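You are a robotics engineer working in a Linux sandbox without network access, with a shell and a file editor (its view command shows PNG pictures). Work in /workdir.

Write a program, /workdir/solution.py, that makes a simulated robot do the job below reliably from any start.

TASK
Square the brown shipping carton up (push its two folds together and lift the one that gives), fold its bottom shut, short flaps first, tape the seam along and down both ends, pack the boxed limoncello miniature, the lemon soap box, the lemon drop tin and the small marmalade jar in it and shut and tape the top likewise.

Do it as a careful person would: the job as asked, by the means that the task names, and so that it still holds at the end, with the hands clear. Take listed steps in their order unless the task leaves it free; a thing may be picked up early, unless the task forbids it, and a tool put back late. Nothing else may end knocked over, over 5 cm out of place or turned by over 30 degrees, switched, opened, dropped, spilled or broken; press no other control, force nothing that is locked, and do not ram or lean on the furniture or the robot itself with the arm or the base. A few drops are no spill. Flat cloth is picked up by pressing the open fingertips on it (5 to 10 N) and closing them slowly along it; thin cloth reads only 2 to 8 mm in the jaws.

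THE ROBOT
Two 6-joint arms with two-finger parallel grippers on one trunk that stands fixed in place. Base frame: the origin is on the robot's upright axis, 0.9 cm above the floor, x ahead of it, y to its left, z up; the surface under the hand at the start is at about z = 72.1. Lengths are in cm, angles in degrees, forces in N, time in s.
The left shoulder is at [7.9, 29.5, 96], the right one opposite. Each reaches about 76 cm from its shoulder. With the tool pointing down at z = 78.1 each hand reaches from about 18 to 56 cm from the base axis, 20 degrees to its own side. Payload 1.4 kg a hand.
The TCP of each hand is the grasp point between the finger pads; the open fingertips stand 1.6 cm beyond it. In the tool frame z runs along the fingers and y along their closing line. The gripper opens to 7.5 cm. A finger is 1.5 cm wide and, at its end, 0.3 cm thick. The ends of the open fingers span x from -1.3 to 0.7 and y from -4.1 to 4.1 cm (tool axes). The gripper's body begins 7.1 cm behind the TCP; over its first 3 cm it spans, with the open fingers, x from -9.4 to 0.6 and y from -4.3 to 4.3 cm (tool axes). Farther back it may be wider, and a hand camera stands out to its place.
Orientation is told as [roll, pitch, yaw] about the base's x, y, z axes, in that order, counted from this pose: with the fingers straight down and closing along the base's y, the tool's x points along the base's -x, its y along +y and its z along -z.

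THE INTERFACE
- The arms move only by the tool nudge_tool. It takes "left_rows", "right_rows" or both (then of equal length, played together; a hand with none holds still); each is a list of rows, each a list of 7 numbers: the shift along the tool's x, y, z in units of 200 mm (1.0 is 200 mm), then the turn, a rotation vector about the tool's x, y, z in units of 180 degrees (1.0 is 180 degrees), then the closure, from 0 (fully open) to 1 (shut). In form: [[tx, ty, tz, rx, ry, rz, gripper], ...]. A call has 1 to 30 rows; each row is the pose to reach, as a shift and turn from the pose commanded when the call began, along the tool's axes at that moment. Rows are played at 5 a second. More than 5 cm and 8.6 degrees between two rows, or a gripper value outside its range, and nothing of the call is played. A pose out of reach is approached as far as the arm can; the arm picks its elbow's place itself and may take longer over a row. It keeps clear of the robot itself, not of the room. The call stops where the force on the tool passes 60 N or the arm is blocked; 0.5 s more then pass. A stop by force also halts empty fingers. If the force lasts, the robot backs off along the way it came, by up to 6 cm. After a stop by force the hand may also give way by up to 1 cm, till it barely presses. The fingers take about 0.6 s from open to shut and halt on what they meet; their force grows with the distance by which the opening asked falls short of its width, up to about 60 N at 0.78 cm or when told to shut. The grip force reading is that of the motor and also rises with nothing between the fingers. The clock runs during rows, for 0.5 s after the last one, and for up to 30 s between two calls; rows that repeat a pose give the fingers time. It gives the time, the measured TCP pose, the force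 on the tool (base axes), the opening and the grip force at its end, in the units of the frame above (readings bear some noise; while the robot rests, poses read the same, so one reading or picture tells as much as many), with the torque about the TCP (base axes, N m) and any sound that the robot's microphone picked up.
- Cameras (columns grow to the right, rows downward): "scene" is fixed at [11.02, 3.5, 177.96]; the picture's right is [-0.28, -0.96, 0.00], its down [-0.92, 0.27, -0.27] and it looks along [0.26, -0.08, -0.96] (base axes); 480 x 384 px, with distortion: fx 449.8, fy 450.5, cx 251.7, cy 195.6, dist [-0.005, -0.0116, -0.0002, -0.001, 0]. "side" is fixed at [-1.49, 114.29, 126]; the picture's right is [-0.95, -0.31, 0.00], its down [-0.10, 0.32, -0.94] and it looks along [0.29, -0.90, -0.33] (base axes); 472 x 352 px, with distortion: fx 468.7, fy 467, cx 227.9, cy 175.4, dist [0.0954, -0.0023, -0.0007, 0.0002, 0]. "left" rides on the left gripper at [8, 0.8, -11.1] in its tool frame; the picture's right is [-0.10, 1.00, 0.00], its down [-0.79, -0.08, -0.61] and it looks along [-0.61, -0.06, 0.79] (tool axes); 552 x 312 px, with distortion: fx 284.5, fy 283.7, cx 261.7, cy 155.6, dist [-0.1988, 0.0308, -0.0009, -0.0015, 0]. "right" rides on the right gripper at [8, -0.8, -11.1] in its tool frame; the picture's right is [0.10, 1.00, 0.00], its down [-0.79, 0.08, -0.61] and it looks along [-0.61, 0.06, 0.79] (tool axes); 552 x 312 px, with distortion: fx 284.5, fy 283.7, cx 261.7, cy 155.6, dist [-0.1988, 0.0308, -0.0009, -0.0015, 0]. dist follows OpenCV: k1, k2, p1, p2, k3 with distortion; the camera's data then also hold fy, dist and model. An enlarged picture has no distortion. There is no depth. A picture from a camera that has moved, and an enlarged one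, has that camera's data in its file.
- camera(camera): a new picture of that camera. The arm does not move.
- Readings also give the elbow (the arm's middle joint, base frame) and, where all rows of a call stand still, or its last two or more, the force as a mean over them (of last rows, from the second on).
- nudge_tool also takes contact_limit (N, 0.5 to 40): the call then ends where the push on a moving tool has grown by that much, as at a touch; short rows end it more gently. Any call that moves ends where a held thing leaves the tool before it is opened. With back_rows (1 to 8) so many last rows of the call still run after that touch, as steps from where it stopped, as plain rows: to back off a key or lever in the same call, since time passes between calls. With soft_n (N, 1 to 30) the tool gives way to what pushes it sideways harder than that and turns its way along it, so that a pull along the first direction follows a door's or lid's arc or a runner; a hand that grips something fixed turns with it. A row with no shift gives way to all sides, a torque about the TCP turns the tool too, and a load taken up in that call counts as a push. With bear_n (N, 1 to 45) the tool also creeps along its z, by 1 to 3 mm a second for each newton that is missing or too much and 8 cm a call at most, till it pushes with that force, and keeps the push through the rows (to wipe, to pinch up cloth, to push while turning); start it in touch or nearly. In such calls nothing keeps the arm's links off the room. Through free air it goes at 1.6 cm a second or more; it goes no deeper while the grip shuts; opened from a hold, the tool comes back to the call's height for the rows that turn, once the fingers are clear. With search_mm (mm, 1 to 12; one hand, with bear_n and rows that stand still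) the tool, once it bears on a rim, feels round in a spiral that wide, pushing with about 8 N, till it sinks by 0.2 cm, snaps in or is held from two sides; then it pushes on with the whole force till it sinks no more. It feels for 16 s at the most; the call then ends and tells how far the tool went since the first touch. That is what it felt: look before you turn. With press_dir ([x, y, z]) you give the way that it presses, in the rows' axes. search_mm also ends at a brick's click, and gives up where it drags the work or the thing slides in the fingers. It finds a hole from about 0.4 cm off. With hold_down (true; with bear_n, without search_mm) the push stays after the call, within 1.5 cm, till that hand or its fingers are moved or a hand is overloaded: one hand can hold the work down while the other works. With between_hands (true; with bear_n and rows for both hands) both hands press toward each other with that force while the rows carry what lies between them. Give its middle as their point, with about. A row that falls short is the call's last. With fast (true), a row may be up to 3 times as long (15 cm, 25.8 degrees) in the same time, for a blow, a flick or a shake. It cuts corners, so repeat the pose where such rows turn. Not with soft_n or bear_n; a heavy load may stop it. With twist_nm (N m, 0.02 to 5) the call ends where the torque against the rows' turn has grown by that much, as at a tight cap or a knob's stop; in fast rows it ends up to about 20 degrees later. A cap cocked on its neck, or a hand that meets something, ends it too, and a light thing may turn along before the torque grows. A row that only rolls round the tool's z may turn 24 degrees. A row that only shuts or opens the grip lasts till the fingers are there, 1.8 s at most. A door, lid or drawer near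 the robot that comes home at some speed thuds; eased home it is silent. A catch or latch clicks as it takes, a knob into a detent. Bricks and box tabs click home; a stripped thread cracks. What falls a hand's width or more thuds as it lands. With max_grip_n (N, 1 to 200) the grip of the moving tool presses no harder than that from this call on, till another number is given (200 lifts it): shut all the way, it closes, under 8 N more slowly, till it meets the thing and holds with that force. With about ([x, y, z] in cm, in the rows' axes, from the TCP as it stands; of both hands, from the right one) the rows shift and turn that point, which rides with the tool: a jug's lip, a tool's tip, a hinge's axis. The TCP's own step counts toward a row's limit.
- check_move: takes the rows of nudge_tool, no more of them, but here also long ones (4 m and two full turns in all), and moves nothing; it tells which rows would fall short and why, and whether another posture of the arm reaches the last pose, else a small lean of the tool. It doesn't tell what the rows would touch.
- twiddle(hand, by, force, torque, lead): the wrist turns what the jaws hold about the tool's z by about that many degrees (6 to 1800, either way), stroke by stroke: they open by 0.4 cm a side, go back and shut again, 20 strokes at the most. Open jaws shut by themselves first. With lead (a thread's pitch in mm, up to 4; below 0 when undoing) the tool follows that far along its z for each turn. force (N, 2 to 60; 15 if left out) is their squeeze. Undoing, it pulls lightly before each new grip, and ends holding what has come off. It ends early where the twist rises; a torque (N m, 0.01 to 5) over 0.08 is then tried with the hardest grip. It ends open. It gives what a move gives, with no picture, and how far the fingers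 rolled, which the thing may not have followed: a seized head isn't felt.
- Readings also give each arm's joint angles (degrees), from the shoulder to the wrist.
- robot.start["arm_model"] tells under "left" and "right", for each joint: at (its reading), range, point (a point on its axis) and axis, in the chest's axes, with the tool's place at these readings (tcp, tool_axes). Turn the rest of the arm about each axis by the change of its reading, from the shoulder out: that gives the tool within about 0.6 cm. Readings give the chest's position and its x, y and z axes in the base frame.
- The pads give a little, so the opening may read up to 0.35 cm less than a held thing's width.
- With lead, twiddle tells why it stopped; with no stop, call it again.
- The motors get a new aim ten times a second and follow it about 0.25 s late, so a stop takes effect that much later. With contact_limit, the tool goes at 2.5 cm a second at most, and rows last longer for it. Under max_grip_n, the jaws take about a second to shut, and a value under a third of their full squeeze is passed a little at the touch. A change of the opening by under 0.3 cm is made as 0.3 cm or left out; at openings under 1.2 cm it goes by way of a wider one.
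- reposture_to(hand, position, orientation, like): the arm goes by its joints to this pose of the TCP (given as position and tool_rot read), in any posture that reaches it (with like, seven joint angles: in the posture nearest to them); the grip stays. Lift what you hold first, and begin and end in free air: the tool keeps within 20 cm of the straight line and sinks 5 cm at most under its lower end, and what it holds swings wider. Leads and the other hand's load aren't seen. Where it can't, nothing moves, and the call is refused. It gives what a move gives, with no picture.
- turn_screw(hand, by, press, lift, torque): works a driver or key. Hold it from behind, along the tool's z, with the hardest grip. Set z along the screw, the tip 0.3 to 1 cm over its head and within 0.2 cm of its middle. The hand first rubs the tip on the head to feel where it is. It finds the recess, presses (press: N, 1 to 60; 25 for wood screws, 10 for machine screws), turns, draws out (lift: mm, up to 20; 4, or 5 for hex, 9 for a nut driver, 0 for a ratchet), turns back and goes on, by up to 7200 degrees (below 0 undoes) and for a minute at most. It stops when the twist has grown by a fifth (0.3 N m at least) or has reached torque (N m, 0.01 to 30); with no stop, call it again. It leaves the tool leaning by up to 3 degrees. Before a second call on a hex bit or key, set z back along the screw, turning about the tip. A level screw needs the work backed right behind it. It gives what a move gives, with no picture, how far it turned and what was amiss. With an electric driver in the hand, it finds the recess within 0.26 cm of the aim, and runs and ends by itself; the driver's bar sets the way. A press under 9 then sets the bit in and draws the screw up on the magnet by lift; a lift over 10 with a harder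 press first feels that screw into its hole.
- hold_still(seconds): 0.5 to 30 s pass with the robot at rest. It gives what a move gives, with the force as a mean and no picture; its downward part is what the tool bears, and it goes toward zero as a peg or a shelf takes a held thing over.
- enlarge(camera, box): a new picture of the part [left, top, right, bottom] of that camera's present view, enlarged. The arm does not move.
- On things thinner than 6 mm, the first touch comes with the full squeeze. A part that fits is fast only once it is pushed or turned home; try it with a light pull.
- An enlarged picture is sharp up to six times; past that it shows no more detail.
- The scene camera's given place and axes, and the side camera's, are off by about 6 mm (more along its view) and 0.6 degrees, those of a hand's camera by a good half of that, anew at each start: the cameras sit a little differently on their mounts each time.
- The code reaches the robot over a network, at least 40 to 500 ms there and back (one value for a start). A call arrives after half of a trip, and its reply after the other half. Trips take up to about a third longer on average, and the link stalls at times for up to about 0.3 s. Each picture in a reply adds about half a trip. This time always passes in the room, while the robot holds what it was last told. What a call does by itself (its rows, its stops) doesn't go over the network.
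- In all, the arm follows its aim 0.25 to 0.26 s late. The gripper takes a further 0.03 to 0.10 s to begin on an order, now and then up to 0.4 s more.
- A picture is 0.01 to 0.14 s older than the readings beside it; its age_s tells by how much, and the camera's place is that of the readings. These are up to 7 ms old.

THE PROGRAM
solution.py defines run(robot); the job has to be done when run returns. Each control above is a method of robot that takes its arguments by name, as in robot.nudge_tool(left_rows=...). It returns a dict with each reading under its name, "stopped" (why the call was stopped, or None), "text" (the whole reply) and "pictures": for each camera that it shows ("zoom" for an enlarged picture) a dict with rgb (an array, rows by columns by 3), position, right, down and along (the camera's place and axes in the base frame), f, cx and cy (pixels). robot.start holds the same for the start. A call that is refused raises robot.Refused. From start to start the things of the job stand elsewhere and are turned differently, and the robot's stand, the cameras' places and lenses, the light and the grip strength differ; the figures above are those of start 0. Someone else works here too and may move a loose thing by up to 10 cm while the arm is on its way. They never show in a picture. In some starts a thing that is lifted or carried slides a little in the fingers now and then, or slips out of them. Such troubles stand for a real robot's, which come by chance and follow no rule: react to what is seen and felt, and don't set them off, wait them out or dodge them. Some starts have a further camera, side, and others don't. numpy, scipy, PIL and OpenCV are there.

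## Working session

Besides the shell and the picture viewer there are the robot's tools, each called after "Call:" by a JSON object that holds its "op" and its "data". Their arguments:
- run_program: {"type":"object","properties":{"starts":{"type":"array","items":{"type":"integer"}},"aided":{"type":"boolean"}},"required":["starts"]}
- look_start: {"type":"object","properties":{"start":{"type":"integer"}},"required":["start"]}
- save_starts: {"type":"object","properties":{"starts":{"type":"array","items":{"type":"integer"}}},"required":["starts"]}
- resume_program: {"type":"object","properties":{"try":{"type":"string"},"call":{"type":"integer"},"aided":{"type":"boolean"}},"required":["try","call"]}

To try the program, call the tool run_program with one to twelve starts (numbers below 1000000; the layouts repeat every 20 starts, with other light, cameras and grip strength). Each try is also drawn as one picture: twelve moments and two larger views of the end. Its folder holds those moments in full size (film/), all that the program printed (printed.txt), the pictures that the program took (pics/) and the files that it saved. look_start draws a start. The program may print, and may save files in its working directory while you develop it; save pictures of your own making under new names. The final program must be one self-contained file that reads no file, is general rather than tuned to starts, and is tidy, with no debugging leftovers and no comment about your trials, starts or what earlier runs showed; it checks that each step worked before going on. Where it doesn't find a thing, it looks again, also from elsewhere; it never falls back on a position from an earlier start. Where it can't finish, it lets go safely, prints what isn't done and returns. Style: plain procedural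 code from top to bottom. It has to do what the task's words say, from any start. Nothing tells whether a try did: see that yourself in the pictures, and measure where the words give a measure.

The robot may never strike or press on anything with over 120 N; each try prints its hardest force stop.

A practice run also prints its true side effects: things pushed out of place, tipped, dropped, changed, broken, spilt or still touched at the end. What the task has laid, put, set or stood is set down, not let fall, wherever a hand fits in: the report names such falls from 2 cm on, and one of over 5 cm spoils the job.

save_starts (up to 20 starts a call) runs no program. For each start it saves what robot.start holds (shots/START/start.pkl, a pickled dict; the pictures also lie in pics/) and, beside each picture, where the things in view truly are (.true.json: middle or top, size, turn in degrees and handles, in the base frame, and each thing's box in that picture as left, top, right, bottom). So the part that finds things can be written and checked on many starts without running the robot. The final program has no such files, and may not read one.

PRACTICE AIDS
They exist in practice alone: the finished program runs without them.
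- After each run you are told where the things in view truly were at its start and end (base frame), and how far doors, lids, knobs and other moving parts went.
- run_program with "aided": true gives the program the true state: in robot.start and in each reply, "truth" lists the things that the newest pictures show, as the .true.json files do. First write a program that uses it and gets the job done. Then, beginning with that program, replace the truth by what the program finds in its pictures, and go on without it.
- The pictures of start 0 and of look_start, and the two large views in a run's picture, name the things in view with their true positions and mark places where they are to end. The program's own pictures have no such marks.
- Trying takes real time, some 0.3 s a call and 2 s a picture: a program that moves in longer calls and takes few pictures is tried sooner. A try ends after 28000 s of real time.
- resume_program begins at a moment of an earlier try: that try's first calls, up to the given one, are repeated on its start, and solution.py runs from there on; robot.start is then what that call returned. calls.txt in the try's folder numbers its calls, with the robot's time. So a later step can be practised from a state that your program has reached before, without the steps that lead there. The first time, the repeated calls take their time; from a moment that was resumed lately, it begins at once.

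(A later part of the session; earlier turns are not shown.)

```bash
cd /workdir && cat src/square.py
```

```text
# ---------------------------------------------------------------- squaring the carton

FLAT_OUTLINE = outline((-LENGTH / 2, -HEIGHT / 2 - FLAP), (LENGTH / 2 + WIDTH, HEIGHT / 2 + FLAP))
FLAT_GYRATION, PIN = 11, vec(1, -10.8, 0.3)


def bench_frame():
    """The pose, on the bench, of the middle of the wall that the carton lies on."""
    C = S['carton'] @ pose((-WIDTH / 2 * math.cos(math.radians(S['angle'])), 0, 0))
    return pose(on_bench(C[:3, 3]), C[:3, :3])


def opened(C, angle):
    return C @ pose(fold_place(angle, WIDTH / 2) - (LENGTH / 2, 0, -BOARD)), angle, {}


def fold_place(angle, reach=WIDTH):
    """A point of the wall that rises as the carton opens."""
    return vec(LENGTH / 2 + reach * math.cos(math.radians(angle)), 0, reach * math.sin(math.radians(angle)))


def pushers(lean):
    """Hand rotations in which the flank of the closed fingers faces a fold, with their tips leaning so far along x."""
    return np.array([rot((1, 0, 0), spin) @ rot((0, -1, 0), lean) @ down(yaw) for spin in range(-30, 51, 5) for yaw in (90, -90)])


def rocked(T, C, degrees):
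    return turned(T, at(T, TIP), C[:3, 1], degrees)


def edgewise(turns):
    """Those of the hand rotations in which the fingertips can press hard on level card; laid flat on it, they would catch in it."""
    return turns[np.abs(turns[:, 2, 1]) < 0.58]


def pinning():
    """Tool poses, as seen from the carton, that pin its lower flap."""
    return placed([PIN], edgewise(slanted(range(10, 91, 10), range(25, 61, 5), range(-110, 111, 10))))


def squaring_hands(C):
    """How well the hands can square the carton here, and their rotations: to stop the left fold, push the right one, pin a flap."""
    jobs = (('left', placed([(-11, -1, 0), (-13.2, -1, 0)], pushers(15)), (24, 0, -7), ()),
            ('right', placed([(25, -1, 0.5), (27.8, -1, 0), fold_place(45), fold_place(90)], pushers(-4)), (-24, 0, 0), ()),
            ('left', pinning(), (0, 0, -17), (28, 135)))
    merit, turns = [], []
    for hand, paths, push, angles in jobs:
        bonus = 8 * (utmost(hand, C @ paths[:, 0], (C[:3, :3] @ push, TIP))[1] - 1)
        boxes = boxes_but('carton') + [box for angle in angles for box in panels(*opened(C, angle)).values()]
        k, best = choose(hand, C @ paths, bonus - np.abs(paths[:, 0, 2, 0] + 0.3), 1.5, opening=0.1, boxes=boxes, touching=True, partner=False)
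        merit.append(best)
        turns.append(paths[k, 0, :3, :3])
    return merit, turns


def squaring_place(now):
    """The best place to square the carton at, and how much better it is than the present one."""
    places = np.vstack([now, grid_of(np.arange(38, 56, 2), np.arange(-34, 1, 2), np.arange(-134, -79, 6))])
    needed = np.vstack([FLAT_OUTLINE, (-13, -1, 0.5), (29, -2, 0.5), *[(-16, y, 5) for y in range(-12, 13, 4)]])
    room = room_for(bench_pose(places), needed, 5 + 0.9 * np.maximum(needed[:, 0] - LENGTH / 2, 0), 'carton')
    merit = np.minimum(room, 2.5) + 2 * np.minimum(room - 1, 0) - np.linalg.norm((places - (46, -15, -118)) / (4, 12, 12), axis=1)
    merit[0] -= 9 * (abs(now[2] + 107) > 32)
    tried = [(merit[k] + np.minimum(squaring_hands(bench_pose(places[k]))[0], 2).sum(), k) for k in [0, *np.argsort(-merit)[:60]]]
    if S.get('verbose'): print('   squaring place', fm(places[max(tried)[1]], 0), '%.1f room %.1f; now' % (max(tried)[0], room[max(tried)[1]]), fm(now, 0), '%.1f' % tried[0][0])  #dev
    return places[max(tried)[1]], max(tried)[0] - tried[0][0]


def drags(now, goal):
    """The carton's way to the goal, or to a station on a clear way there, and paths for fingertips that drag it by its top."""
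    detours = np.random.default_rng(0).normal(size=(600, 3)) * np.linspace(0, 1, 600)[:, None]
    stations = (now + goal) / 2 + detours * (6, 6, 12)
    ways = np.concatenate([np.linspace(now, stations, 8)[1:], np.linspace(stations, goal, 8)[1:-1]])
    room = room_for(bench_pose(ways), FLAT_OUTLINE, 14, 'carton')
    k = np.argmax(np.minimum(room, 1).sum(0) - 2 * np.linalg.norm(detours, axis=1) ** 0.5)
    way = bench_pose(np.linspace(now, goal if k == 0 and abs(goal[2] - now[2]) < 60 else stations[k], 7))
    spots, paths, bonus = grid_of((-8, -2, 4, 10, 15), (-9, -3, 3, 9), 0.8), {}, {}
    turns = gripping(slanted(range(0, 360, 20), (10, 20, 30, 40, 50), range(0, 360, 20)), -UP)
    for hand in HANDS:
        aside = SIDE[hand] * (spots - (3, 0, 0)) @ way[3, 1, :3]
        paths[hand] = np.concatenate([placed([at(C, p) for C in way], turns) for p in spots[aside > 3]])
        bonus[hand] = np.repeat(aside[aside > 3] / 8, len(turns)) - paths[hand][:, 0, 2, 2]
    settings = {'opening': 0.1, 'touching': True, 'boxes': boxes_but('carton')}
    return way, {hand: path for hand, path in choose_pair(paths, bonus, 3, **settings).items() if merits(hand, path[None], **settings) > 1}


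def flat_distance(A, B):
    """How far the flat carton's outline moves between two poses."""
    return np.linalg.norm(at(A, FLAT_OUTLINE) - at(B, FLAT_OUTLINE)) / math.sqrt(len(FLAT_OUTLINE))


def edge_push(now, goal):
    """The carton's way under the push at its edge that takes it nearest to the goal, and the path for a fingertip that pushes so."""
    middle, pushes, plans = FLAT_OUTLINE.mean(0), [], []
    for spot, slant, length in itertools.product(FLAT_OUTLINE - middle, (-25, 0, 25), (2, 4, 7, 11, 16, 22)):
        inward = -np.sign(spot) * (np.abs(spot) > np.ptp(FLAT_OUTLINE, axis=0) / 2 - 0.1)
        if inward @ inward == 1:
            push = rot(UP, slant) @ inward
            spin = np.cross(spot, push) / FLAT_GYRATION ** 2
            step = length / 6 / np.linalg.norm(push + np.cross(spin, spot))
            stride = placed(middle + step * push, from_rotvec(np.degrees(step * spin)), middle)
            way = bench_pose(now) @ np.array([np.linalg.matrix_power(stride, k) for k in range(7)])
            points = np.array([on_bench(at(C, middle + spot - inward * (0.3 if k else 3))) for k, C in enumerate(way)])
            room = np.min([room_for(way, FLAT_OUTLINE, 14, 'carton'), points @ S['edge'][0] - S['edge'][1], box_distance(points + 9 * UP, PLATE) - 5], 0)
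            pushes.append((np.minimum(room, 1).sum() - flat_distance(way[-1], bench_pose(goal)), way, points, way[3, :3, :3] @ inward))
    turns = slanted(range(0, 360, 30), (0, 15, 30, 45), range(0, 360, 30))
    for gain, way, points, push in sorted(pushes, key=lambda plan: -plan[0]):
        if any(plan[0] > gain + 2.5 for plan in plans):
            break
        paths = placed(points, gripping(turns[np.abs(turns[:, :, 2] @ push) < 0.35], push))
        for hand in HANDS:
            k, merit = choose(hand, paths, -paths[:, 0, 2, 2], 2, opening=0.1, touching=True, partner=False, boxes=boxes_but('carton'))
            plans.append((gain + merit, way, {hand: paths[k]}))
    return max(plans, key=lambda plan: plan[0])[1:]


def feel_along(paths, newtons):
    """The closed fingers go down till they bear on what is under them, and pull along their paths."""
    for hand in paths:
        travel(hand, eased(hand, shifted(paths[hand][0], 4 * UP)), 0.1)
    pulls, rises = dict.fromkeys(paths, np.zeros(3)), dict.fromkeys(paths, 0.5)
    for k in (0, 0, 0, 1, 1, 2, 3, 4, 5, 6, 6, 6):
        move(speed=5, **{hand: pressing(hand, shifted(path[k], rises[hand] * UP), (pulls[hand] - newtons * UP, TIP)) for hand, path in paths.items()})
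        for hand, path in paths.items():
            short = at(path[k], TIP) - at(measured(hand), TIP)
            pulls[hand], rises[hand] = np.clip(pulls[hand] + short * (1.3, 1.3, 0), -9, 9), max(-short[2] - 0.4 * (k == 0), -2.5)
    move(speed=8, **{hand: [measured(hand), eased(hand, shifted(measured(hand), 5 * UP))] for hand in paths})


def place_flat_carton(tolerance):
    """Slides the flat carton till it lies about as well for squaring as it can; if it doesn't follow a drag, it is pushed."""
    dragging = True
    dragging = not globals().get('BY_EDGE')  #dev
    for attempt in range(10):
        C = bench_frame()
        now = vec(*C[:2, 3], wrap(heading(C[:3, 0]) + 110) - 110)
        goal, gain = squaring_place(now)
        if gain < tolerance + attempt / 6:
            break
        way, paths = drags(now, goal) if dragging else edge_push(now, goal)
        print('   drag' if dragging else '   edge', *paths, fm([*way[-1][:2, 3], heading(way[-1][:3, 0])], 0))  #dev
        if paths:
            feel_along(paths, 8 if dragging else 3)
            note_carton(*opened(way[-1], FLAT_ANGLE))
            see_flat_carton(on_bench(S['carton'][:3, 3]), 22)
        progress = flat_distance(C, bench_pose(goal)) - flat_distance(bench_frame(), bench_pose(goal))
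        dragging ^= bool(progress < 0.25 * flat_distance(C, way[-1]))


def tip_distance():
    return np.linalg.norm(at(measured('left'), TIP) - at(measured('right'), TIP))


def push_folds(newtons):
    """The hands push the two folds together, rocking till they bear evenly on them, and the right one lifts its fold as it gives."""
    C = bench_frame()
    (stop, push, _), along = squaring_hands(C)[1], C[:3, 0]
    stop, start = C @ placed((-11.7, -1, 0), stop), C @ placed((27.8, -1, 0), push)
    travel('left', eased('left', shifted(stop, 4 * UP - 1.5 * along)), 0.1)
    move(speed=5, left=[shifted(stop, UP - 1.5 * along), shifted(stop, -1.5 * along), pressing('left', stop, (-3 * UP, TIP))])
    travel('right', eased('right', shifted(start, 4 * UP)), 0.1)
    move(speed=3, right=[start, shifted(start, -4 * along)])

    def squeeze(angle, strength=12, left=0, right=0):
        T = C @ placed(fold_place(angle) - (1.2, 1, 0.5), push)
        thrust = unit(at(stop, TIP) - at(T, TIP)) * strength
        move(speed=4, turn_speed=10, wait=2, left=pressing('left', rocked(stop, C, left), (-thrust * (1, 1, 0) - 7 * UP, TIP)),
             right=pressing('right', rocked(T, C, right), (thrust, TIP)))
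        if S.get('verbose', 0) > 1: print('%d,%d,%d %.0f/%.0f d%.1f:%.1f' % (angle, left, right, -force('left') @ along, force('right') @ along, tip_distance(), true_carton()[1]), end=' | ')  #dev
        return tip_distance()

    flat = squeeze(FLAT_ANGLE)
    for left, right in ((0, 0), (-6, 0), (6, 0), (-6, -3), (6, -3), (-6, 3), (6, 3), (0, 0)):
        squeeze(7, newtons, left, right)
    squeeze(20, 15)
    gave = squeeze(38) < flat - 1
    for angle in (54, 68, 82) if gave else (20, FLAT_ANGLE):
        squeeze(angle, 10)
    shot()  #dev
    move(speed=6, right=list(C @ placed([fold_place(65, 15), fold_place(40, 16), fold_place(20, 17.5)], push)) if gave else start,
         left=pressing('left', stop, (-3 * UP, TIP)))
    move(speed=8, left=[stop, eased('left', shifted(stop, 6 * UP - 2 * along))], right=eased('right', shifted(S['aim']['right'], 3 * UP)))
    note_carton(*opened(C, 30 if gave else FLAT_ANGLE))
    see_carton(spread=2.5, angle_spread=15)


def overbend():
    """With the lower flap pinned, pushes the walls so far past square that they spring back to square."""
    C, now = bench_frame(), S['angle']
    angles = np.r_[np.linspace(now - 12, 136, 9), 120, 100, 82]
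    states = [opened(C, a) for a in np.maximum(angles, now)]
    points = [fold_place(a) - fold_place(max(a, 90), 3) + fold_place(0, 0) for a in angles]
    pushes = placed(points, gripping(slanted(range(90, 271, 15), (10, 20, 30, 40), range(0, 360, 15)), vec(-1, 0, 0)))
    pins = C @ pinning().repeat(len(angles), 1)
    bonus = {'left': 8 * utmost('left', pins[:, 0], (-17 * UP, TIP))[1] + np.minimum(pins[:, 0, 2, 0], 0), 'right': -pushes[:, 0, 0, 2]}
    pair = choose_pair({'left': pins, 'right': C @ pushes}, bonus, opening=0.1, touching=True, **surroundings(states, ['right', 'back']))
    pin, way = pair['left'][0], pair['right']
    strengths = np.r_[np.clip((angles[:8] - now) / 8, 0, 5), 10, 4, 1.5, 0]
    thrusts = [C[:3, :3] @ rot((0, -1, 0), a) @ UP * strength for a, strength in zip(angles, strengths)]
    travel('left', pin @ pose((0, 0, -5)), 0.1)
    move(speed=4, left=[shifted(pin, 1.2 * UP), pin, pressing('left', pin, (-17 * UP, TIP))])
    travel('right', shifted(way[0], 2 * C[:3, 0]), 0.1)
    for part, wait in ((slice(9), 6), (slice(9, None), 0)):
        move(speed=7, wait=wait, right=[pressing('right', T, (thrust, TIP)) for T, thrust in zip(way[part], thrusts[part])],
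             left=[pressing('left', pin, (-thrust * (1, 1, 0) - 17 * UP, TIP)) for thrust in thrusts[part]])
        if wait and S.get('verbose', 0) > 1: shot(); dbg('', 'right', TIP, C, ' '); true_carton('pushed')  #dev
    move(speed=6, left=[pin, pin @ pose((0, 0, -5))], right=shifted(way[-1], 4 * C[:3, 0] + 3 * UP))
    note_carton(*opened(C, 88))
    S['outcomes'] = [opened(C, angle)[:2] for angle in (88, 35, FLAT_ANGLE)]
    see_carton(spread=2, angle_spread=12)


def square_up():
    for attempt in range(8):
        if S['angle'] < 10:
            place_flat_carton(1 + attempt)
        if S['angle'] < 22:
            push_folds(22 + attempt)
        elif S['angle'] < 86.5 and S['carton'][2, 2] > 0.9:
            overbend()
        else:
            return
    raise Failed('the carton does not stay square')
```

```bash
cd /workdir && cat src/plan.py
```

```text
# ---------------------------------------------------------------- the carton's shape

LENGTH, WIDTH, HEIGHT, BOARD, FLAP = 22.0, 15.0, 10.1, 0.35, 7.55
WALLS = ('front', 'right', 'back', 'left')
ENDS = {'bottom': -1, 'top': 1}


def panels(K, angle=90.0, folds=None):
    """Boxes (pose, half sizes) of walls and flaps. K is the carton's middle: x along the long walls, y to its top."""
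    half = WIDTH / 2 * vec(math.cos(math.radians(angle)), 0, math.sin(math.radians(angle)))
    corners = [vec(x * LENGTH / 2, 0, 0) + s * half for x, s in ((-1, -1), (1, -1), (1, 1), (-1, 1))]
    boxes = {}
    for i, wall in enumerate(WALLS):
        a, b = corners[i], corners[(i + 1) % 4]
        span, height = np.linalg.norm(b - a) / 2, HEIGHT / 2 - BOARD * (i % 2)
        W = K @ pose((a + b) / 2, axes(np.cross(b - a, (0, 1, 0)), b - a)) @ pose((0, 0, -BOARD / 2))
        boxes[wall] = (W, vec(span, height, BOARD / 2))
        for end, s in ENDS.items():
            hinge = W @ pose((0, s * height, 0), rot((s, 0, 0), (folds or {}).get((wall, end), 0.0)))
            boxes[wall, end] = (hinge @ pose((0, s * FLAP / 2, 0)), vec(span - BOARD, FLAP / 2, BOARD / 2))
    return boxes


# ---------------------------------------------------------------- keeping clear

def other(hand):
    return HANDS[hand == 'left']


def clearance(hand, T, opening=None, boxes=None, touching=False, partner=True, handled=()):
    """Room to the joints' ends and distance to all that is known, for a stack of tool poses; fingers may meet handled boxes."""
    room, middles, radii = arm_balls(hand, T, S['gap'][hand] if opening is None else opening, S['held'][hand])
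    if boxes is None:
        boxes = [box for thing in S['things'].values() for box in thing]
    middles = np.moveaxis(np.ascontiguousarray(np.moveaxis(middles, -1, 0), np.float32), 0, -1)
    free = middles[..., 2] - float(S['table'])
    for box in boxes:
        free = np.minimum(free, box_distance(middles, box))
    if touching:
        free[..., :PALM] = (free[..., :PALM] - radii[:PALM]) * np.repeat(8 / (1.8 - FINGER[:, 1]), 2) + radii[:PALM]
        free[..., :2] = 9
    for box in handled:
        free[..., PALM:] = np.minimum(free[..., PALM:], box_distance(middles[..., PALM:, :], box) + 1)
    free = np.minimum(free, box_distance(middles, PLATE) - 1.5)
    for place in FEET.values():
        foot = box_distance(middles[..., :-len(ARM_RADII), :], (pose(place - 4 * UP), vec(6, 6, 8)))
        free[..., :-len(ARM_RADII)] = np.minimum(free[..., :-len(ARM_RADII)], foot - 1.5)
    if partner is not False:
        mate = other(hand)
        _, theirs, sizes = arm_balls(mate, measured(mate) if partner is True else partner, S['gap'][mate], S['held'][mate])
        free = np.minimum(free, (ball_distances(middles, np.float32(theirs)) - sizes).min(-1) - 3)
    return room, (free - radii).min(-1)


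def joint_line(hand, a, b, step=3.5, turn_step=8.0):
    """Tool poses along a straight line between two sets of joint angles."""
    T = tool_pose(hand, np.linspace(a, b, 13))
    shift = np.linalg.norm(np.diff(T[:, :3, 3], axis=0), axis=1).max()
    turn = np.linalg.norm(rotvec(T[1:, :3, :3] @ np.swapaxes(T[:-1, :3, :3], 1, 2)), axis=1).max()
    return tool_pose(hand, np.linspace(a, b, 2 + int(12 * max(shift / step, turn / turn_step)))[1:])


def route(hand, start, goal, margin):
    """Tool poses of a clear way between two poses, by up to two stations."""
    ends = np.array([start, goal])
    a, b = solve_arm(hand, ends)[0]
    end_room = clearance(hand, ends)[1] - 0.3

    def clear(p, q):
        T = joint_line(hand, p, q, 2.0, 5.0)
        away = np.linalg.norm(T[:, None, :3, 3] - ends[:, :3, 3], axis=-1)
        return (clearance(hand, T)[1] >= np.minimum(margin, (end_room + 0.2 * away).min(1))).all()

    def length(*way):
        return sum(np.linalg.norm((p - q) * vec(1, 1, 0.7, 0.4, 0.4, 0.25), axis=-1) for p, q in zip(way, way[1:]))

    way = [a, b]
    if not clear(a, b):
        dice = np.random.default_rng(0)
        stations = a + (b - a) * dice.random((900, 1)) + dice.normal(size=(900, 6)) * dice.uniform(4, 35, (900, 1))
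        stations = np.clip(stations, JOINT_RANGE[:, 0] + vec(5, 5, 30, 5, 8, 5), JOINT_RANGE[:, 1] - 8)
        T = tool_pose(hand, stations)
        stations = stations[(clearance(hand, T)[1] > margin) & (np.abs(solve_arm(hand, T)[0] - stations).max(1) < 1)]
        firsts, lasts = [], []
        for q in stations[np.argsort(length(a, stations, b))]:
            first, last = clear(a, q), clear(q, b)
            ways = [[a, q, b]] if first and last else [[a, q, p, b] for p in lasts[:5] if first] + [[a, p, q, b] for p in firsts[:5] if last]
            way = next((w for w in ways if len(w) == 3 or clear(w[1], w[2])), None)
            if way:
                break
            firsts, lasts = firsts + [q] * int(first), lasts + [q] * int(last)
        else:
            if margin < 1:
                raise Failed('no clear way for the %s hand' % hand)
            return route(hand, start, goal, margin - 1.5)
    return [T for p, q in zip(way, way[1:]) for T in joint_line(hand, p, q)]


def way_out(hand, margin):
    """Tool poses that lead a hand off the nearest things by the steepest way, till it is so far from them."""
    way, dice = [S['aim'][hand]], np.random.default_rng(0)
    while (now := clearance(hand, way[-1])[1]) < margin:
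        steps = dice.normal(size=(300, 6))
        T = within_range(hand, solve_arm(hand, way[-1])[0] + steps / np.linalg.norm(steps, axis=1, keepdims=True) * vec(2, 2, 2.5, 3.5, 3.5, 4))
        room, free = clearance(hand, T)
        k = np.argmax(free * (room > 3))
        if room[k] <= 3 or free[k] < now + 0.2:
            break
        way.append(T[k])
    return way


def travel(hand, goal, opening=None, margin=3.0):
    """Takes a hand through free air to a pose."""
    room, free = clearance(hand, goal, opening)
    if room < -15 or free < -1.5:
        raise Failed('the %s hand cannot reach where it should go' % hand)
    before = S['gap'][hand]
    S['gap'][hand] = max(before, opening or 0)
    way = route(hand, S['aim'][hand], goal, margin) + [goal]
    if S['held'][hand] is None:
        play({hand: way}, {hand: before if opening is None else opening})
    else:
        move(speed=10, turn_speed=24, **{hand: way})


def slanted(azimuths, leans, rolls):
    """All hand rotations with the fingers leaning so far from straight down toward these headings, and so rolled."""
    grid = np.stack(np.meshgrid(azimuths, -np.asarray(leans, float), rolls, indexing='ij'), -1).reshape(-1, 3)
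    return Rotation.from_euler('ZYZ', grid, degrees=True).as_matrix() @ FINGERS_DOWN


def placed(points, R, spot=TIP):
    """Tool poses that put a spot of the hand at these points; for a stack of rotations, one row of poses for each."""
    R = R[:, None] if R.ndim == 3 else R
    return pose(np.asarray(points, float) - R @ np.asarray(spot, float), R)


def merits(hand, paths, bonus=0.0, enough=2.5, **settings):
    """How well each of these paths (paths x poses x 4 x 4) keeps clear of things and of the joints' ends."""
    room = solve_arm(hand, paths)[1].min(1)
    able = room > 3
    free = np.full(len(paths), -99.0)
    if able.any():
        free[able] = clearance(hand, paths[able], **settings)[1].min(1)
    least = np.minimum(free, room / 6)
    return np.minimum(least, enough) + 3 * np.minimum(least - 0.5, 0) + 0.05 * np.minimum(free, 6) + 0.01 * np.minimum(room, 30) + bonus


def choose(hand, paths, bonus=0.0, enough=2.5, **settings):
    """Which of these paths is the best, and its merit."""
    merit = merits(hand, paths, bonus, enough, **settings)
    k = np.argmax(merit)
    dbg_choice(hand, paths[k], settings)  #dev
    return k, merit[k]


def pairs_apart(lefts, rights, opening):
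    """The least distance between the two arms, for each of the left paths with each of the right; the fingers may come nearer."""
    (_, ours, radii), (_, theirs, _) = arm_balls('left', lefts, opening), arm_balls('right', rights, opening)
    radii, theirs = np.float32(radii - 0.8 * (np.arange(len(radii)) < PALM)), np.float32(theirs)
    return np.array([(ball_distances(balls, theirs) - (radii + radii[:, None])).reshape(len(rights), -1).min(1) for balls in np.float32(ours)])


def choose_pair(paths, bonus, enough=1.5, **settings):
    """The best two paths to be played together, one of each hand's."""
    best = {}
    for hand in HANDS:
        merit = merits(hand, paths[hand], bonus[hand], enough, partner=False, **settings)
        order = np.argsort(-merit)[:max(1, np.sum(merit > merit.max() - 4))]
        order = order[np.unique(np.geomspace(1, len(order), 70).astype(int) - 1)]
        best[hand] = paths[hand][order], merit[order]
    free = pairs_apart(best['left'][0], best['right'][0], settings['opening'])
    total = best['left'][1][:, None] + best['right'][1] + np.minimum(free, 5) + 3 * np.minimum(free - 3.5, 0)
    pair = {hand: best[hand][0][k] for hand, k in zip(HANDS, np.unravel_index(total.argmax(), total.shape))}
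    for h in HANDS: dbg_choice(h, pair[h], dict(settings, partner=False))  #dev
    if S.get('verbose', 0) > 1: print('   apart %.1f' % arms_apart(*pair.values()).min())  #dev
    return pair
```

```bash
cd /workdir && cat src/base.py && cat tools/ob.py && ls exp tools
```

```text
import itertools
import math

import cv2
import numpy as np
from scipy import ndimage, optimize
from scipy.spatial.transform import Rotation

HANDS = ('left', 'right')
SIDE = {'left': 1.0, 'right': -1.0}
FEET = {hand: np.array([6, 30 * SIDE[hand], 96]) for hand in HANDS}
UP = np.array([0.0, 0.0, 1.0])
FINGERS_DOWN = np.diag([-1.0, 1.0, -1.0])
FULL_GAP, BENCH_HEIGHT = 7.5, 72.6
S = {}


class Failed(Exception):
    """A step could not be done."""


class Slipped(Failed):
    """What a hand held has left it."""


# ---------------------------------------------------------------- poses

def vec(*a):
    return np.array(a, float)


def unit(v):
    v = np.asarray(v, float)
    return v / (np.linalg.norm(v) + 1e-12)


def rot(axis, degrees):
    return cv2.Rodrigues(unit(axis) * math.radians(degrees))[0]


def rotvec(R):
    return np.degrees(Rotation.from_matrix(R).as_rotvec())


def from_rotvec(v):
    return cv2.Rodrigues(np.radians(np.asarray(v, float)))[0]


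def pose(p=(0, 0, 0), R=np.eye(3)):
    """A 4 x 4 pose, or a stack of them."""
    T = np.zeros(np.broadcast_shapes(np.shape(p)[:-1], np.shape(R)[:-2]) + (4, 4))
    T[..., :3, :3], T[..., :3, 3], T[..., 3, 3] = R, p, 1
    return T


def inv(T):
    return pose(-T[:3, :3].T @ T[:3, 3], T[:3, :3].T)


def at(T, p):
    return np.asarray(p, float) @ T[:3, :3].T + T[:3, 3]


def shifted(T, d):
    return pose(T[:3, 3] + d, T[:3, :3])


def turned(T, point, axis, degrees):
    R = rot(axis, degrees)
    return pose(point + R @ (T[:3, 3] - point), R @ T[:3, :3])


def axes(z, x):
    """Rotation whose z is given and whose x is as near as possible to the given one."""
    z = unit(z)
    x = unit(np.asarray(x, float) - z * np.dot(x, z))
    return np.column_stack([x, np.cross(z, x), z])


def down(yaw=0.0):
    return rot(UP, yaw) @ FINGERS_DOWN


def heading(v):
    return math.degrees(math.atan2(v[1], v[0]))


def toward(degrees):
    return vec(math.cos(math.radians(degrees)), math.sin(math.radians(degrees)), 0)


def wrap(a, period=360.0):
    return (a + period / 2) % period - period / 2


def between(A, B, t):
    return pose(A[:3, 3] * (1 - t) + B[:3, 3] * t, A[:3, :3] @ from_rotvec(t * rotvec(A[:3, :3].T @ B[:3, :3])))


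def apart(A, B):
    return np.linalg.norm(A[:3, 3] - B[:3, 3]), np.linalg.norm(rotvec(A[:3, :3].T @ B[:3, :3]))


# ---------------------------------------------------------------- the arms

JOINT_RANGE = np.array([[-148, 173], [-88, 118], [24, 175], [-88, 88], [2, 178], [-118, 118]], float)
UPPER_ARM, FOREARM, ELBOW_OFFSET, WRIST_LINK = 26.4, 25.22, 13.76, 7.4
JOINT_STIFFNESS = vec(80, 80, 80, 10, 10, 10)
MOST_LAG, MOST_GIVE = vec(4, 4, 4, 12, 12, 8), 32
TIP = vec(0.5, 0, 1.6)
SAG = vec(0, 2.5, 0.3, 4.5, 3, 0)
WRIST_IN_TOOL = vec(-4.4, 0, -16.63)


def solve_arm(hand, T):
    """Joint angles, the least room to a joint's end (degrees) and points of the arm, for one tool pose or many."""
    side, foot = SIDE[hand], FEET[hand]
    x, y, z = T[..., :3, 0], T[..., :3, 1], T[..., :3, 2]
    wrist = T[..., :3, 3] + T[..., :3, :3] @ WRIST_IN_TOOL
    azimuth = np.arctan2(wrist[..., 1] - foot[1], wrist[..., 0] - foot[0])
    out = np.stack([np.cos(azimuth), np.sin(azimuth), 0 * azimuth], -1)
    across = np.stack([-out[..., 1], out[..., 0], out[..., 2]], -1)

    def way(angle):
        return out * np.sin(angle)[..., None] + UP * np.cos(angle)[..., None]

    lean = np.arcsin(np.clip((z * across).sum(-1), -1, 1))
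    pitch = np.arctan2((z * out).sum(-1), z[..., 2]) % (2 * math.pi)
    shoulder = foot + 2 * out
    bend = wrist - WRIST_LINK * way(pitch)
    r, h = ((bend - shoulder) * out).sum(-1), bend[..., 2] - foot[2]
    span = np.hypot(r, h)
    knee = np.arccos(np.clip((span ** 2 - UPPER_ARM ** 2 - FOREARM ** 2) / (2 * UPPER_ARM * FOREARM), -1, 1))
    lift = np.arctan2(r, h) - np.arctan2(FOREARM * np.sin(knee), UPPER_ARM + FOREARM * np.cos(knee))
    back = way(pitch + math.pi / 2)
    roll = np.arctan2((back * y).sum(-1), (back * x).sum(-1))
    knee = knee + math.radians(ELBOW_OFFSET)
    q = np.degrees(np.stack([-side * azimuth, lift, knee, pitch - lift - knee, math.pi / 2 + side * lean, side * roll], -1))
    ends = JOINT_RANGE + np.abs(S['offsets'][hand])[:, None] * (1, -1)
    room = np.minimum(np.minimum(q - ends[:, 0], ends[:, 1] - q).min(-1), 6 * (UPPER_ARM + FOREARM - span))
    elbow = shoulder + UPPER_ARM * way(lift)
    crook = elbow + 6 * way(lift + knee - math.pi / 2) + 3 * way(lift + knee)
    return q, room, np.stack([shoulder, elbow, crook, bend, bend - 5.5 * back, wrist - 6 * back, wrist], -2)


ARM_CHAIN = np.array([(1 - t) * np.eye(7)[a] + t * np.eye(7)[b] for a, b, ts in (
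    (0, 1, (0.4, 0.6, 0.8, 1)), (2, 3, (0, 0.2, 0.4, 0.6, 0.8, 1)), (4, 5, (0.3, 1)), (5, 6, (1,))) for t in ts])
ARM_RADII = vec(3.8, 3.8, 4, 4.8, 4.2, 3.6, 3.4, 3.4, 3.6, 4.2, 3, 3.7, 3.5)
PLATE = (pose((4, 0, 82.2)), vec(12, 42, 3.3))


FINGER = np.array([(0.45, 1.4, 0.2), (0.3, 0, 0.3), (-1, 0, 0.3), (-1.8, -0.9, 0.4), (0.1, -1.8, 0.55), (-2.6, -1.8, 0.55), (-0.1, -2.8, 0.7),
                   (-3.6, -2.8, 0.7), (-0.3, -3.8, 0.9), (-2.3, -3.8, 0.9), (-4.6, -3.8, 0.9), (-6.3, -5, 1), (-0.5, -6, 1.2), (-3, -6, 1.2),
                   (-5.6, -6, 1.2), (-8.2, -6.2, 1.2)])
PALM = 2 * len(FINGER)


def hand_balls(hand, opening):
    """Balls (tool frame, with radius) that cover the hand: the fingers from their tips on, then from PALM on the rest."""
    balls = [(x, s * (opening / 2 + 0.8 * r), z, r) for x, z, r in FINGER for s in (1, -1)]
    balls += [(x, y, -7.8, 1.2) for x in (-0.5, -4.4, -8.3) for y in (-3.4, 0, 3.4)]
    balls += [(-4.4, 0, -10.5, 3.1), (-4.4, 0, -13.5, 3.1), (-8, 0, -9.8, 1.6)]
    balls += [(x, 0.8 * SIDE[hand], -12.4, r) for x, r in ((1, 0.9), (3.5, 0.9), (6, 0.9), (9, 2.0))]
    return np.array(balls)


def arm_balls(hand, T, opening, held=None):
    """Room to the joints' ends, and middles and radii of balls that cover hand, load and arm."""
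    _, room, points = solve_arm(hand, T)
    local = hand_balls(hand, opening)
    if held is not None:
        local = np.vstack([local, held])
    middles = local[:, :3] @ np.swapaxes(T[..., :3, :3], -1, -2) + T[..., None, :3, 3]
    return room, np.concatenate([middles, ARM_CHAIN @ points], -2), np.r_[local[:, 3], ARM_RADII]


def ball_distances(a, b):
    return np.sqrt(np.abs((a ** 2).sum(-1)[..., None] + (b ** 2).sum(-1)[..., None, :] - 2 * a @ np.swapaxes(b, -1, -2).copy()))


def arms_apart(left, right):
    (_, ours, radii), (_, theirs, _) = arm_balls('left', left, S['gap']['left']), arm_balls('right', right, S['gap']['right'])
    return (ball_distances(ours, theirs) - radii - radii[:, None]).min((-2, -1))


def box_distance(points, box):
    """How far points are outside a box (pose, half sizes); inside it, below zero."""
    T = np.asarray(box[0], points.dtype)[..., None, :3, :]
    x, y, z = (points[..., k] - T[..., k, 3] for k in range(3))
    a, b, c = (np.abs(x * T[..., 0, k] + y * T[..., 1, k] + z * T[..., 2, k]) - float(box[1][k]) for k in range(3))
    return np.sqrt(np.maximum(a, 0) ** 2 + np.maximum(b, 0) ** 2 + np.maximum(c, 0) ** 2) + np.minimum(np.maximum(np.maximum(a, b), c), 0)


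def tool_pose(hand, q):
    """The tool pose at these joint angles, for one set or many."""
    side = SIDE[hand]
    q = np.radians(q)[..., None]
    out = np.cos(q[..., 0, :]) * vec(1, 0, 0) - side * np.sin(q[..., 0, :]) * vec(0, 1, 0)
    across = np.cross(UP, out)
    upper, fore, link = [out * np.sin(a) + UP * np.cos(a) for a in (
        q[..., 1, :], q[..., 1:3, :].sum(-2) - math.radians(ELBOW_OFFSET), q[..., 1:4, :].sum(-2))]
    wrist = FEET[hand] + 2 * out + UPPER_ARM * upper + FOREARM * fore + WRIST_LINK * link
    z = link * np.sin(q[..., 4, :]) - side * across * np.cos(q[..., 4, :])
    back = np.cross(across, link)
    x = back * np.cos(q[..., 5, :]) - side * np.cross(z, back) * np.sin(q[..., 5, :])
    R = np.stack([x, np.cross(z, x), z], -1)
    return pose(wrist - R @ WRIST_IN_TOOL, R)


def eased(hand, T):
    """The poses, with the fingers tilted away from the shoulder as far as it takes to reach them with room to spare."""
    out = (T[..., :3, 3] - FEET[hand]) * vec(1, 1, 0)
    axis = np.cross(out, UP) / np.linalg.norm(out, axis=-1, keepdims=True)
    for _ in range(5):
        tilt = np.clip(0.5 * (9 - solve_arm(hand, T)[1]), 0, 6)[..., None] * axis
        T = pose(T[..., :3, 3], Rotation.from_rotvec(tilt.reshape(-1, 3), degrees=True).as_matrix().reshape(T[..., :3, :3].shape) @ T[..., :3, :3])
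    return T


def jacobian(hand, q, point):
    """How far a point of the tool moves (m) for a radian of each joint."""
    T = tool_pose(hand, q[..., None, :] + np.eye(7, 6) * math.degrees(1e-3))
    places = T[..., :3, :3] @ point + T[..., :3, 3]
    return (places[..., :6, :] - places[..., 6:, :]) * 10


def corrected(hand, T, sense=1):
    """The true pose for one that the motors read; with sense -1, the reverse."""
    q = solve_arm(hand, T)[0]
    return tool_pose(hand, q + sense * (S['offsets'][hand] - SAG * jacobian(hand, q, vec(-3, 0, -10))[..., 2]))


def within_range(hand, q):
    return tool_pose(hand, np.clip(q, *(JOINT_RANGE + (np.abs(S['offsets'][hand]) + 2)[:, None] * (1, -1)).T))


def off_plate(hand, T):
    _, middles, radii = arm_balls(hand, T, S['gap'][hand])
    return (box_distance(middles, PLATE) - radii).min(-1) >= 1.8


def reachable(hand, T):
    return (solve_arm(hand, T)[1] >= 1) & off_plate(hand, T)


def within_reach(hand, path):
    """The nearest poses that the arm can take."""
    T = np.array(path)
    for k in range(7):
        T[:, :3, 3] += np.outer(~off_plate(hand, T), (0.5 * (k > 2), 0, 0.5))
        T = within_range(hand, solve_arm(hand, T)[0])
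    if np.abs(T - path).max() > 4 or not reachable(hand, T).all():
        print('   unreachable', *[(fm(T[:3, 3]), fm(solve_arm(hand, T)[0], 0), '%.0f' % solve_arm(hand, T)[1]) for T in path if not reachable(hand, T)][-1:])  #dev
        raise Failed('the %s hand cannot reach where it should go' % hand)
    return T


def utmost(hand, T, *pushes):
    """The aim under which the soft arm, held at T, exerts as much as it can of these (force, point of the tool) pairs; and that share."""
    q = solve_arm(hand, T)[0]
    give = np.degrees(sum(jacobian(hand, q, point) @ push for push, point in pushes) / JOINT_STIFFNESS)
    whole = np.linalg.norm([give[..., 1:4].sum(-1), np.abs(give[..., 0]) + np.abs(give[..., 4]), give[..., 5]], axis=0)
    share = MOST_GIVE / np.maximum(np.maximum(whole, 1.3 * np.abs(give).max(-1)), MOST_GIVE)
    while True:
        aim = within_range(hand, q + share[..., None] * give)
        too_much = (share > 0) & ~reachable(hand, aim)
        if not too_much.any():
            return aim, share
        share = np.maximum(share - 0.1 * too_much, 0)


def pressing(hand, T, *pushes):
    return utmost(hand, T, *pushes)[0]


def note(reply):
    """Keeps the readings of a reply."""
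    if 'left_position' in reply:
        S['reading'] = reply
    S['heard'] = S.get('heard', '') + str(reply.get('heard') or '')
    return reply


def read_pose(hand):
    r = S['reading']
    turn = Rotation.from_euler('xyz', r[hand + '_tool_rot'], degrees=True).as_matrix()
    return pose(r[hand + '_position'], turn @ FINGERS_DOWN)


def measured(hand):
    return corrected(hand, read_pose(hand))


def gap(hand):
    return S['reading'][hand + '_finger_gap']


def grip_force(hand):
    return S['reading'][hand + '_finger_force']


def falls_short(reply):
    return 'short by' in reply['text']


def take_bearings(hand):
    """Makes the pose that a hand is in its commanded pose."""
    S['aim'][hand], S['sent'][hand] = measured(hand), read_pose(hand)
    try:
        note(S['robot'].reposture_to(hand=hand, position=S['reading'][hand + '_position'], orientation=S['reading'][hand + '_tool_rot']))
    except S['robot'].Refused as refusal:
        print('The', hand, 'arm stays as it is:', refusal)


def load_missing(hand):
    return S['held'][hand] is not None and min(gap(hand), grip_force(hand)) < 1.2


def check_loads():
    """A thing that has only settled in the fingers is gripped again after a moment; otherwise it has slipped out."""
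    for hand in filter(load_missing, HANDS):
        note(S['robot'].hold_still(seconds=1.5))
        if load_missing(hand):
            S['held'][hand] = None
            raise Slipped('a thing slipped out of the %s hand' % hand)


def play(paths, gaps=None, **options):
    """Plays tool poses (base frame, five a second)."""
    count = max(len(p) for p in paths.values())
    gaps = {hand: (gaps or {}).get(hand, S['gap'][hand]) for hand in paths}
    paths = {hand: within_reach(hand, path)[np.minimum(np.arange(count), len(path) - 1)] for hand, path in paths.items()}
    for first in range(0, count, 30):
        aims, rows = {hand: path[first:first + 30] for hand, path in paths.items()}, {}
        for hand, aim in aims.items():
            steps = inv(S['sent'][hand]) @ corrected(hand, aim, -1)
            closure = np.full(len(aim), np.clip(1 - gaps[hand] / FULL_GAP, 0, 1))
            rows[hand + '_rows'] = np.column_stack([steps[:, :3, 3] / 20, rotvec(steps[:, :3, :3]) / 180, closure]).tolist()
        if arms_apart(*(aims.get(hand, S['aim'][hand]) for hand in HANDS)).min() < 8 and falls_short(S['robot'].check_move(**rows)):
            raise Failed('the arms would meet')
        for hand, aim in aims.items():
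            S['aim'][hand], S['sent'][hand], S['gap'][hand] = aim[-1], corrected(hand, aim[-1], -1), gaps[hand]
        reply = note(S['robot'].nudge_tool(**rows, **options))
        if reply['stopped'] or falls_short(reply):
            for hand in paths:
                S['aim'][hand], S['sent'][hand] = measured(hand), read_pose(hand)
                if not reply['stopped']:
                    take_bearings(hand)
            if 'left the tool' not in reply['text']:
                raise Failed('a hand met something')
            check_loads()
            done = first + min(np.linalg.norm(aim - S['aim'][hand], axis=(1, 2)).argmin() for hand, aim in aims.items())
            return move(wait=2, **{hand: list(path[done:]) for hand, path in paths.items()})
        check_loads()


def move(speed=15.0, turn_speed=40.0, gaps=None, wait=0, options=None, **goals):
    """Takes one hand or both together along straight lines through the given poses."""
    goals = {hand: g if isinstance(g, list) else [g] for hand, g in goals.items()}
    paths = {hand: [] for hand in goals}
    last = {hand: S['aim'][hand] for hand in goals}
    for k in range(max(len(g) for g in goals.values())):
        ends = {hand: g[min(k, len(g) - 1)] for hand, g in goals.items()}
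        lengths = [apart(last[hand], ends[hand]) for hand in goals]
        n = max(1, *(math.ceil(max(d * 5 / speed, a * 5 / turn_speed) - 1e-6) for d, a in lengths))
        for hand in goals:
            paths[hand] += [between(last[hand], ends[hand], (i + 1) / n) for i in range(n)]
        last = ends
    for hand in goals:
        paths[hand] += [last[hand]] * wait
    play(paths, gaps, **(options or {}))


def follow(speed=6.0, **paths):
    """Goes through the poses one by one, each time aiming ahead by as much as the soft joints last fell short."""
    lag = {hand: np.zeros(6) for hand in paths}
    for step in zip(*paths.values()):
        move(speed, **{hand: within_range(hand, solve_arm(hand, T)[0] + lag[hand]) for hand, T in zip(paths, step)})
        for hand in paths:
            lag[hand] = np.clip(solve_arm(hand, S['aim'][hand])[0] - solve_arm(hand, measured(hand))[0], -MOST_LAG, MOST_LAG)


def grip(wait=3, options=None, **gaps):
    play({hand: [S['aim'][hand]] * wait for hand in gaps}, gaps, **(options or {}))


def release(hand, opening, way_out):
    """Lets the arm go slack, so that it won't jump, then opens the jaws and draws the hand away."""
    move(speed=6, **{hand: between(S['aim'][hand], measured(hand), 0.8)})
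    S['held'][hand] = None
    grip(**{hand: min(opening, FULL_GAP)})
    move(speed=8, options={'max_grip_n': 200}, **{hand: list(way_out)})


def begin(robot):
    S.clear()
    S['robot'] = robot
    note(robot.start)
    S['offsets'] = {hand: np.zeros(6) for hand in HANDS}
    S['mounts'] = {camera: np.eye(4) for camera in HANDS + ('scene',)}
    S['sent'] = {hand: read_pose(hand) for hand in HANDS}
    S['aim'] = {hand: measured(hand) for hand in HANDS}
    S['gap'] = {hand: FULL_GAP for hand in HANDS}
    S['held'] = {hand: None for hand in HANDS}
    S.update(things={}, poses={}, sizes={}, folds={}, table=BENCH_HEIGHT, taped=None, slippery=False)

"""overbend statistics"""
exec(open('/workdir/tools/lib.py').read())
import re
for d in sorted(x for p in sys.argv[1:] for x in glob.glob('/workdir/runs/%s*'%p)):
    try: txt=open(d+'/log.txt').read(); L=pickle.load(open(d+'/log.pkl','rb'))
    except Exception: continue
    ev=[(int(m[1]),m[2],*map(float,m.groups()[2:])) for m in re.finditer(r'\[(\d+)\] (push_folds|overbend|take_stock): \((\S+) (\S+) (\S+)\) a(\d+)',txt)]
    for e0,e1 in zip(ev,ev[1:]):
        if e1[1]!='overbend' or e0[5]>60: continue
        sight(min(glob.glob(d+'/sight_*')))
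        C=pose(vec(e0[2],e0[3],S['table']),rot(UP,e0[4]))@pose((-7.5*math.cos(math.radians(e0[5])),0,0))
        D=inv(C)@pose(vec(e1[2],e1[3],S['table']),rot(UP,e1[4]))@pose((-7.5*math.cos(math.radians(e1[5])),0,0)); o=[]
        for n,r,a in L:
            if e0[0]<n<e1[0] and r['left_force'][2]>9:
                S['reading']=r; M=inv(C)@measured('left'); o.append((at(M,TIP),force('left')[2],M[2,:3],(inv(C)@measured('right'))[0,:3]))
        if o: print(d[14:].replace('start',''),'a%d yaw %d'%(e0[5],e0[4]),'pin',fm(o[0][0]),fm(o[-2][0]-o[0][0]),'F %.0f %.0f'%(o[0][1],o[-2][1]),'n',fm(o[0][2][:2],2),'r',fm(o[1][3],1),'moved',fm([*D[:2,3],heading(D[:3,0])],0),'a%d'%e1[5])
exp:
all.py
c1.py
e1.py
e10.py
e11.py
e12.py
e13.py
e14.py
e15.py
e16.py
e17.py
e18.py
e19.py
e2.py
e3.py
e4.py
e5.py
e6.py
e7.py
e8.py
e9.py
early.py
f1.py
f2.py
f3.py
f4.py
g1.py
g2.py
g3.py
h1.py
h2.py
h3.py
h4.py
o1.py
p1.py
p2.py
p3.py
q1.py
q2.py
q3.py
s1.py
s2.py
s3.py
stuck.py
t1.py
t2.py
t3.py
t4.py

tools:
aa.py
build.py
cal.pkl
cal0.py
cal1.py
cal2.py
cal3.py
cal4.py
dry.py
dryall.sh
edge1.py
film.py
fs.py
gg.py
ha.py
last.py
lay.pkl
lb.py
lc.py
leg1.py
lg.py
lg2.py
lg3.py
lg4.py
lg5.py
lib.py
lq.py
lt.py
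maps.py
mkck.py
mont.py
ob.py
sc.py
sim.py
sq.py
stiff.py
sub.py
sv.py
sv0.pkl
sv1.pkl
sv10.pkl
sv11.pkl
sv12.pkl
sv13.pkl
sv14.pkl
sv15.pkl
sv16.pkl
sv17.pkl
sv18.pkl
sv19.pkl
sv2.pkl
sv3.pkl
sv4.pkl
sv5.pkl
sv6.pkl
sv7.pkl
sv8.pkl
sv9.pkl
tips.py
tl.py
ts.py
tv.py
```

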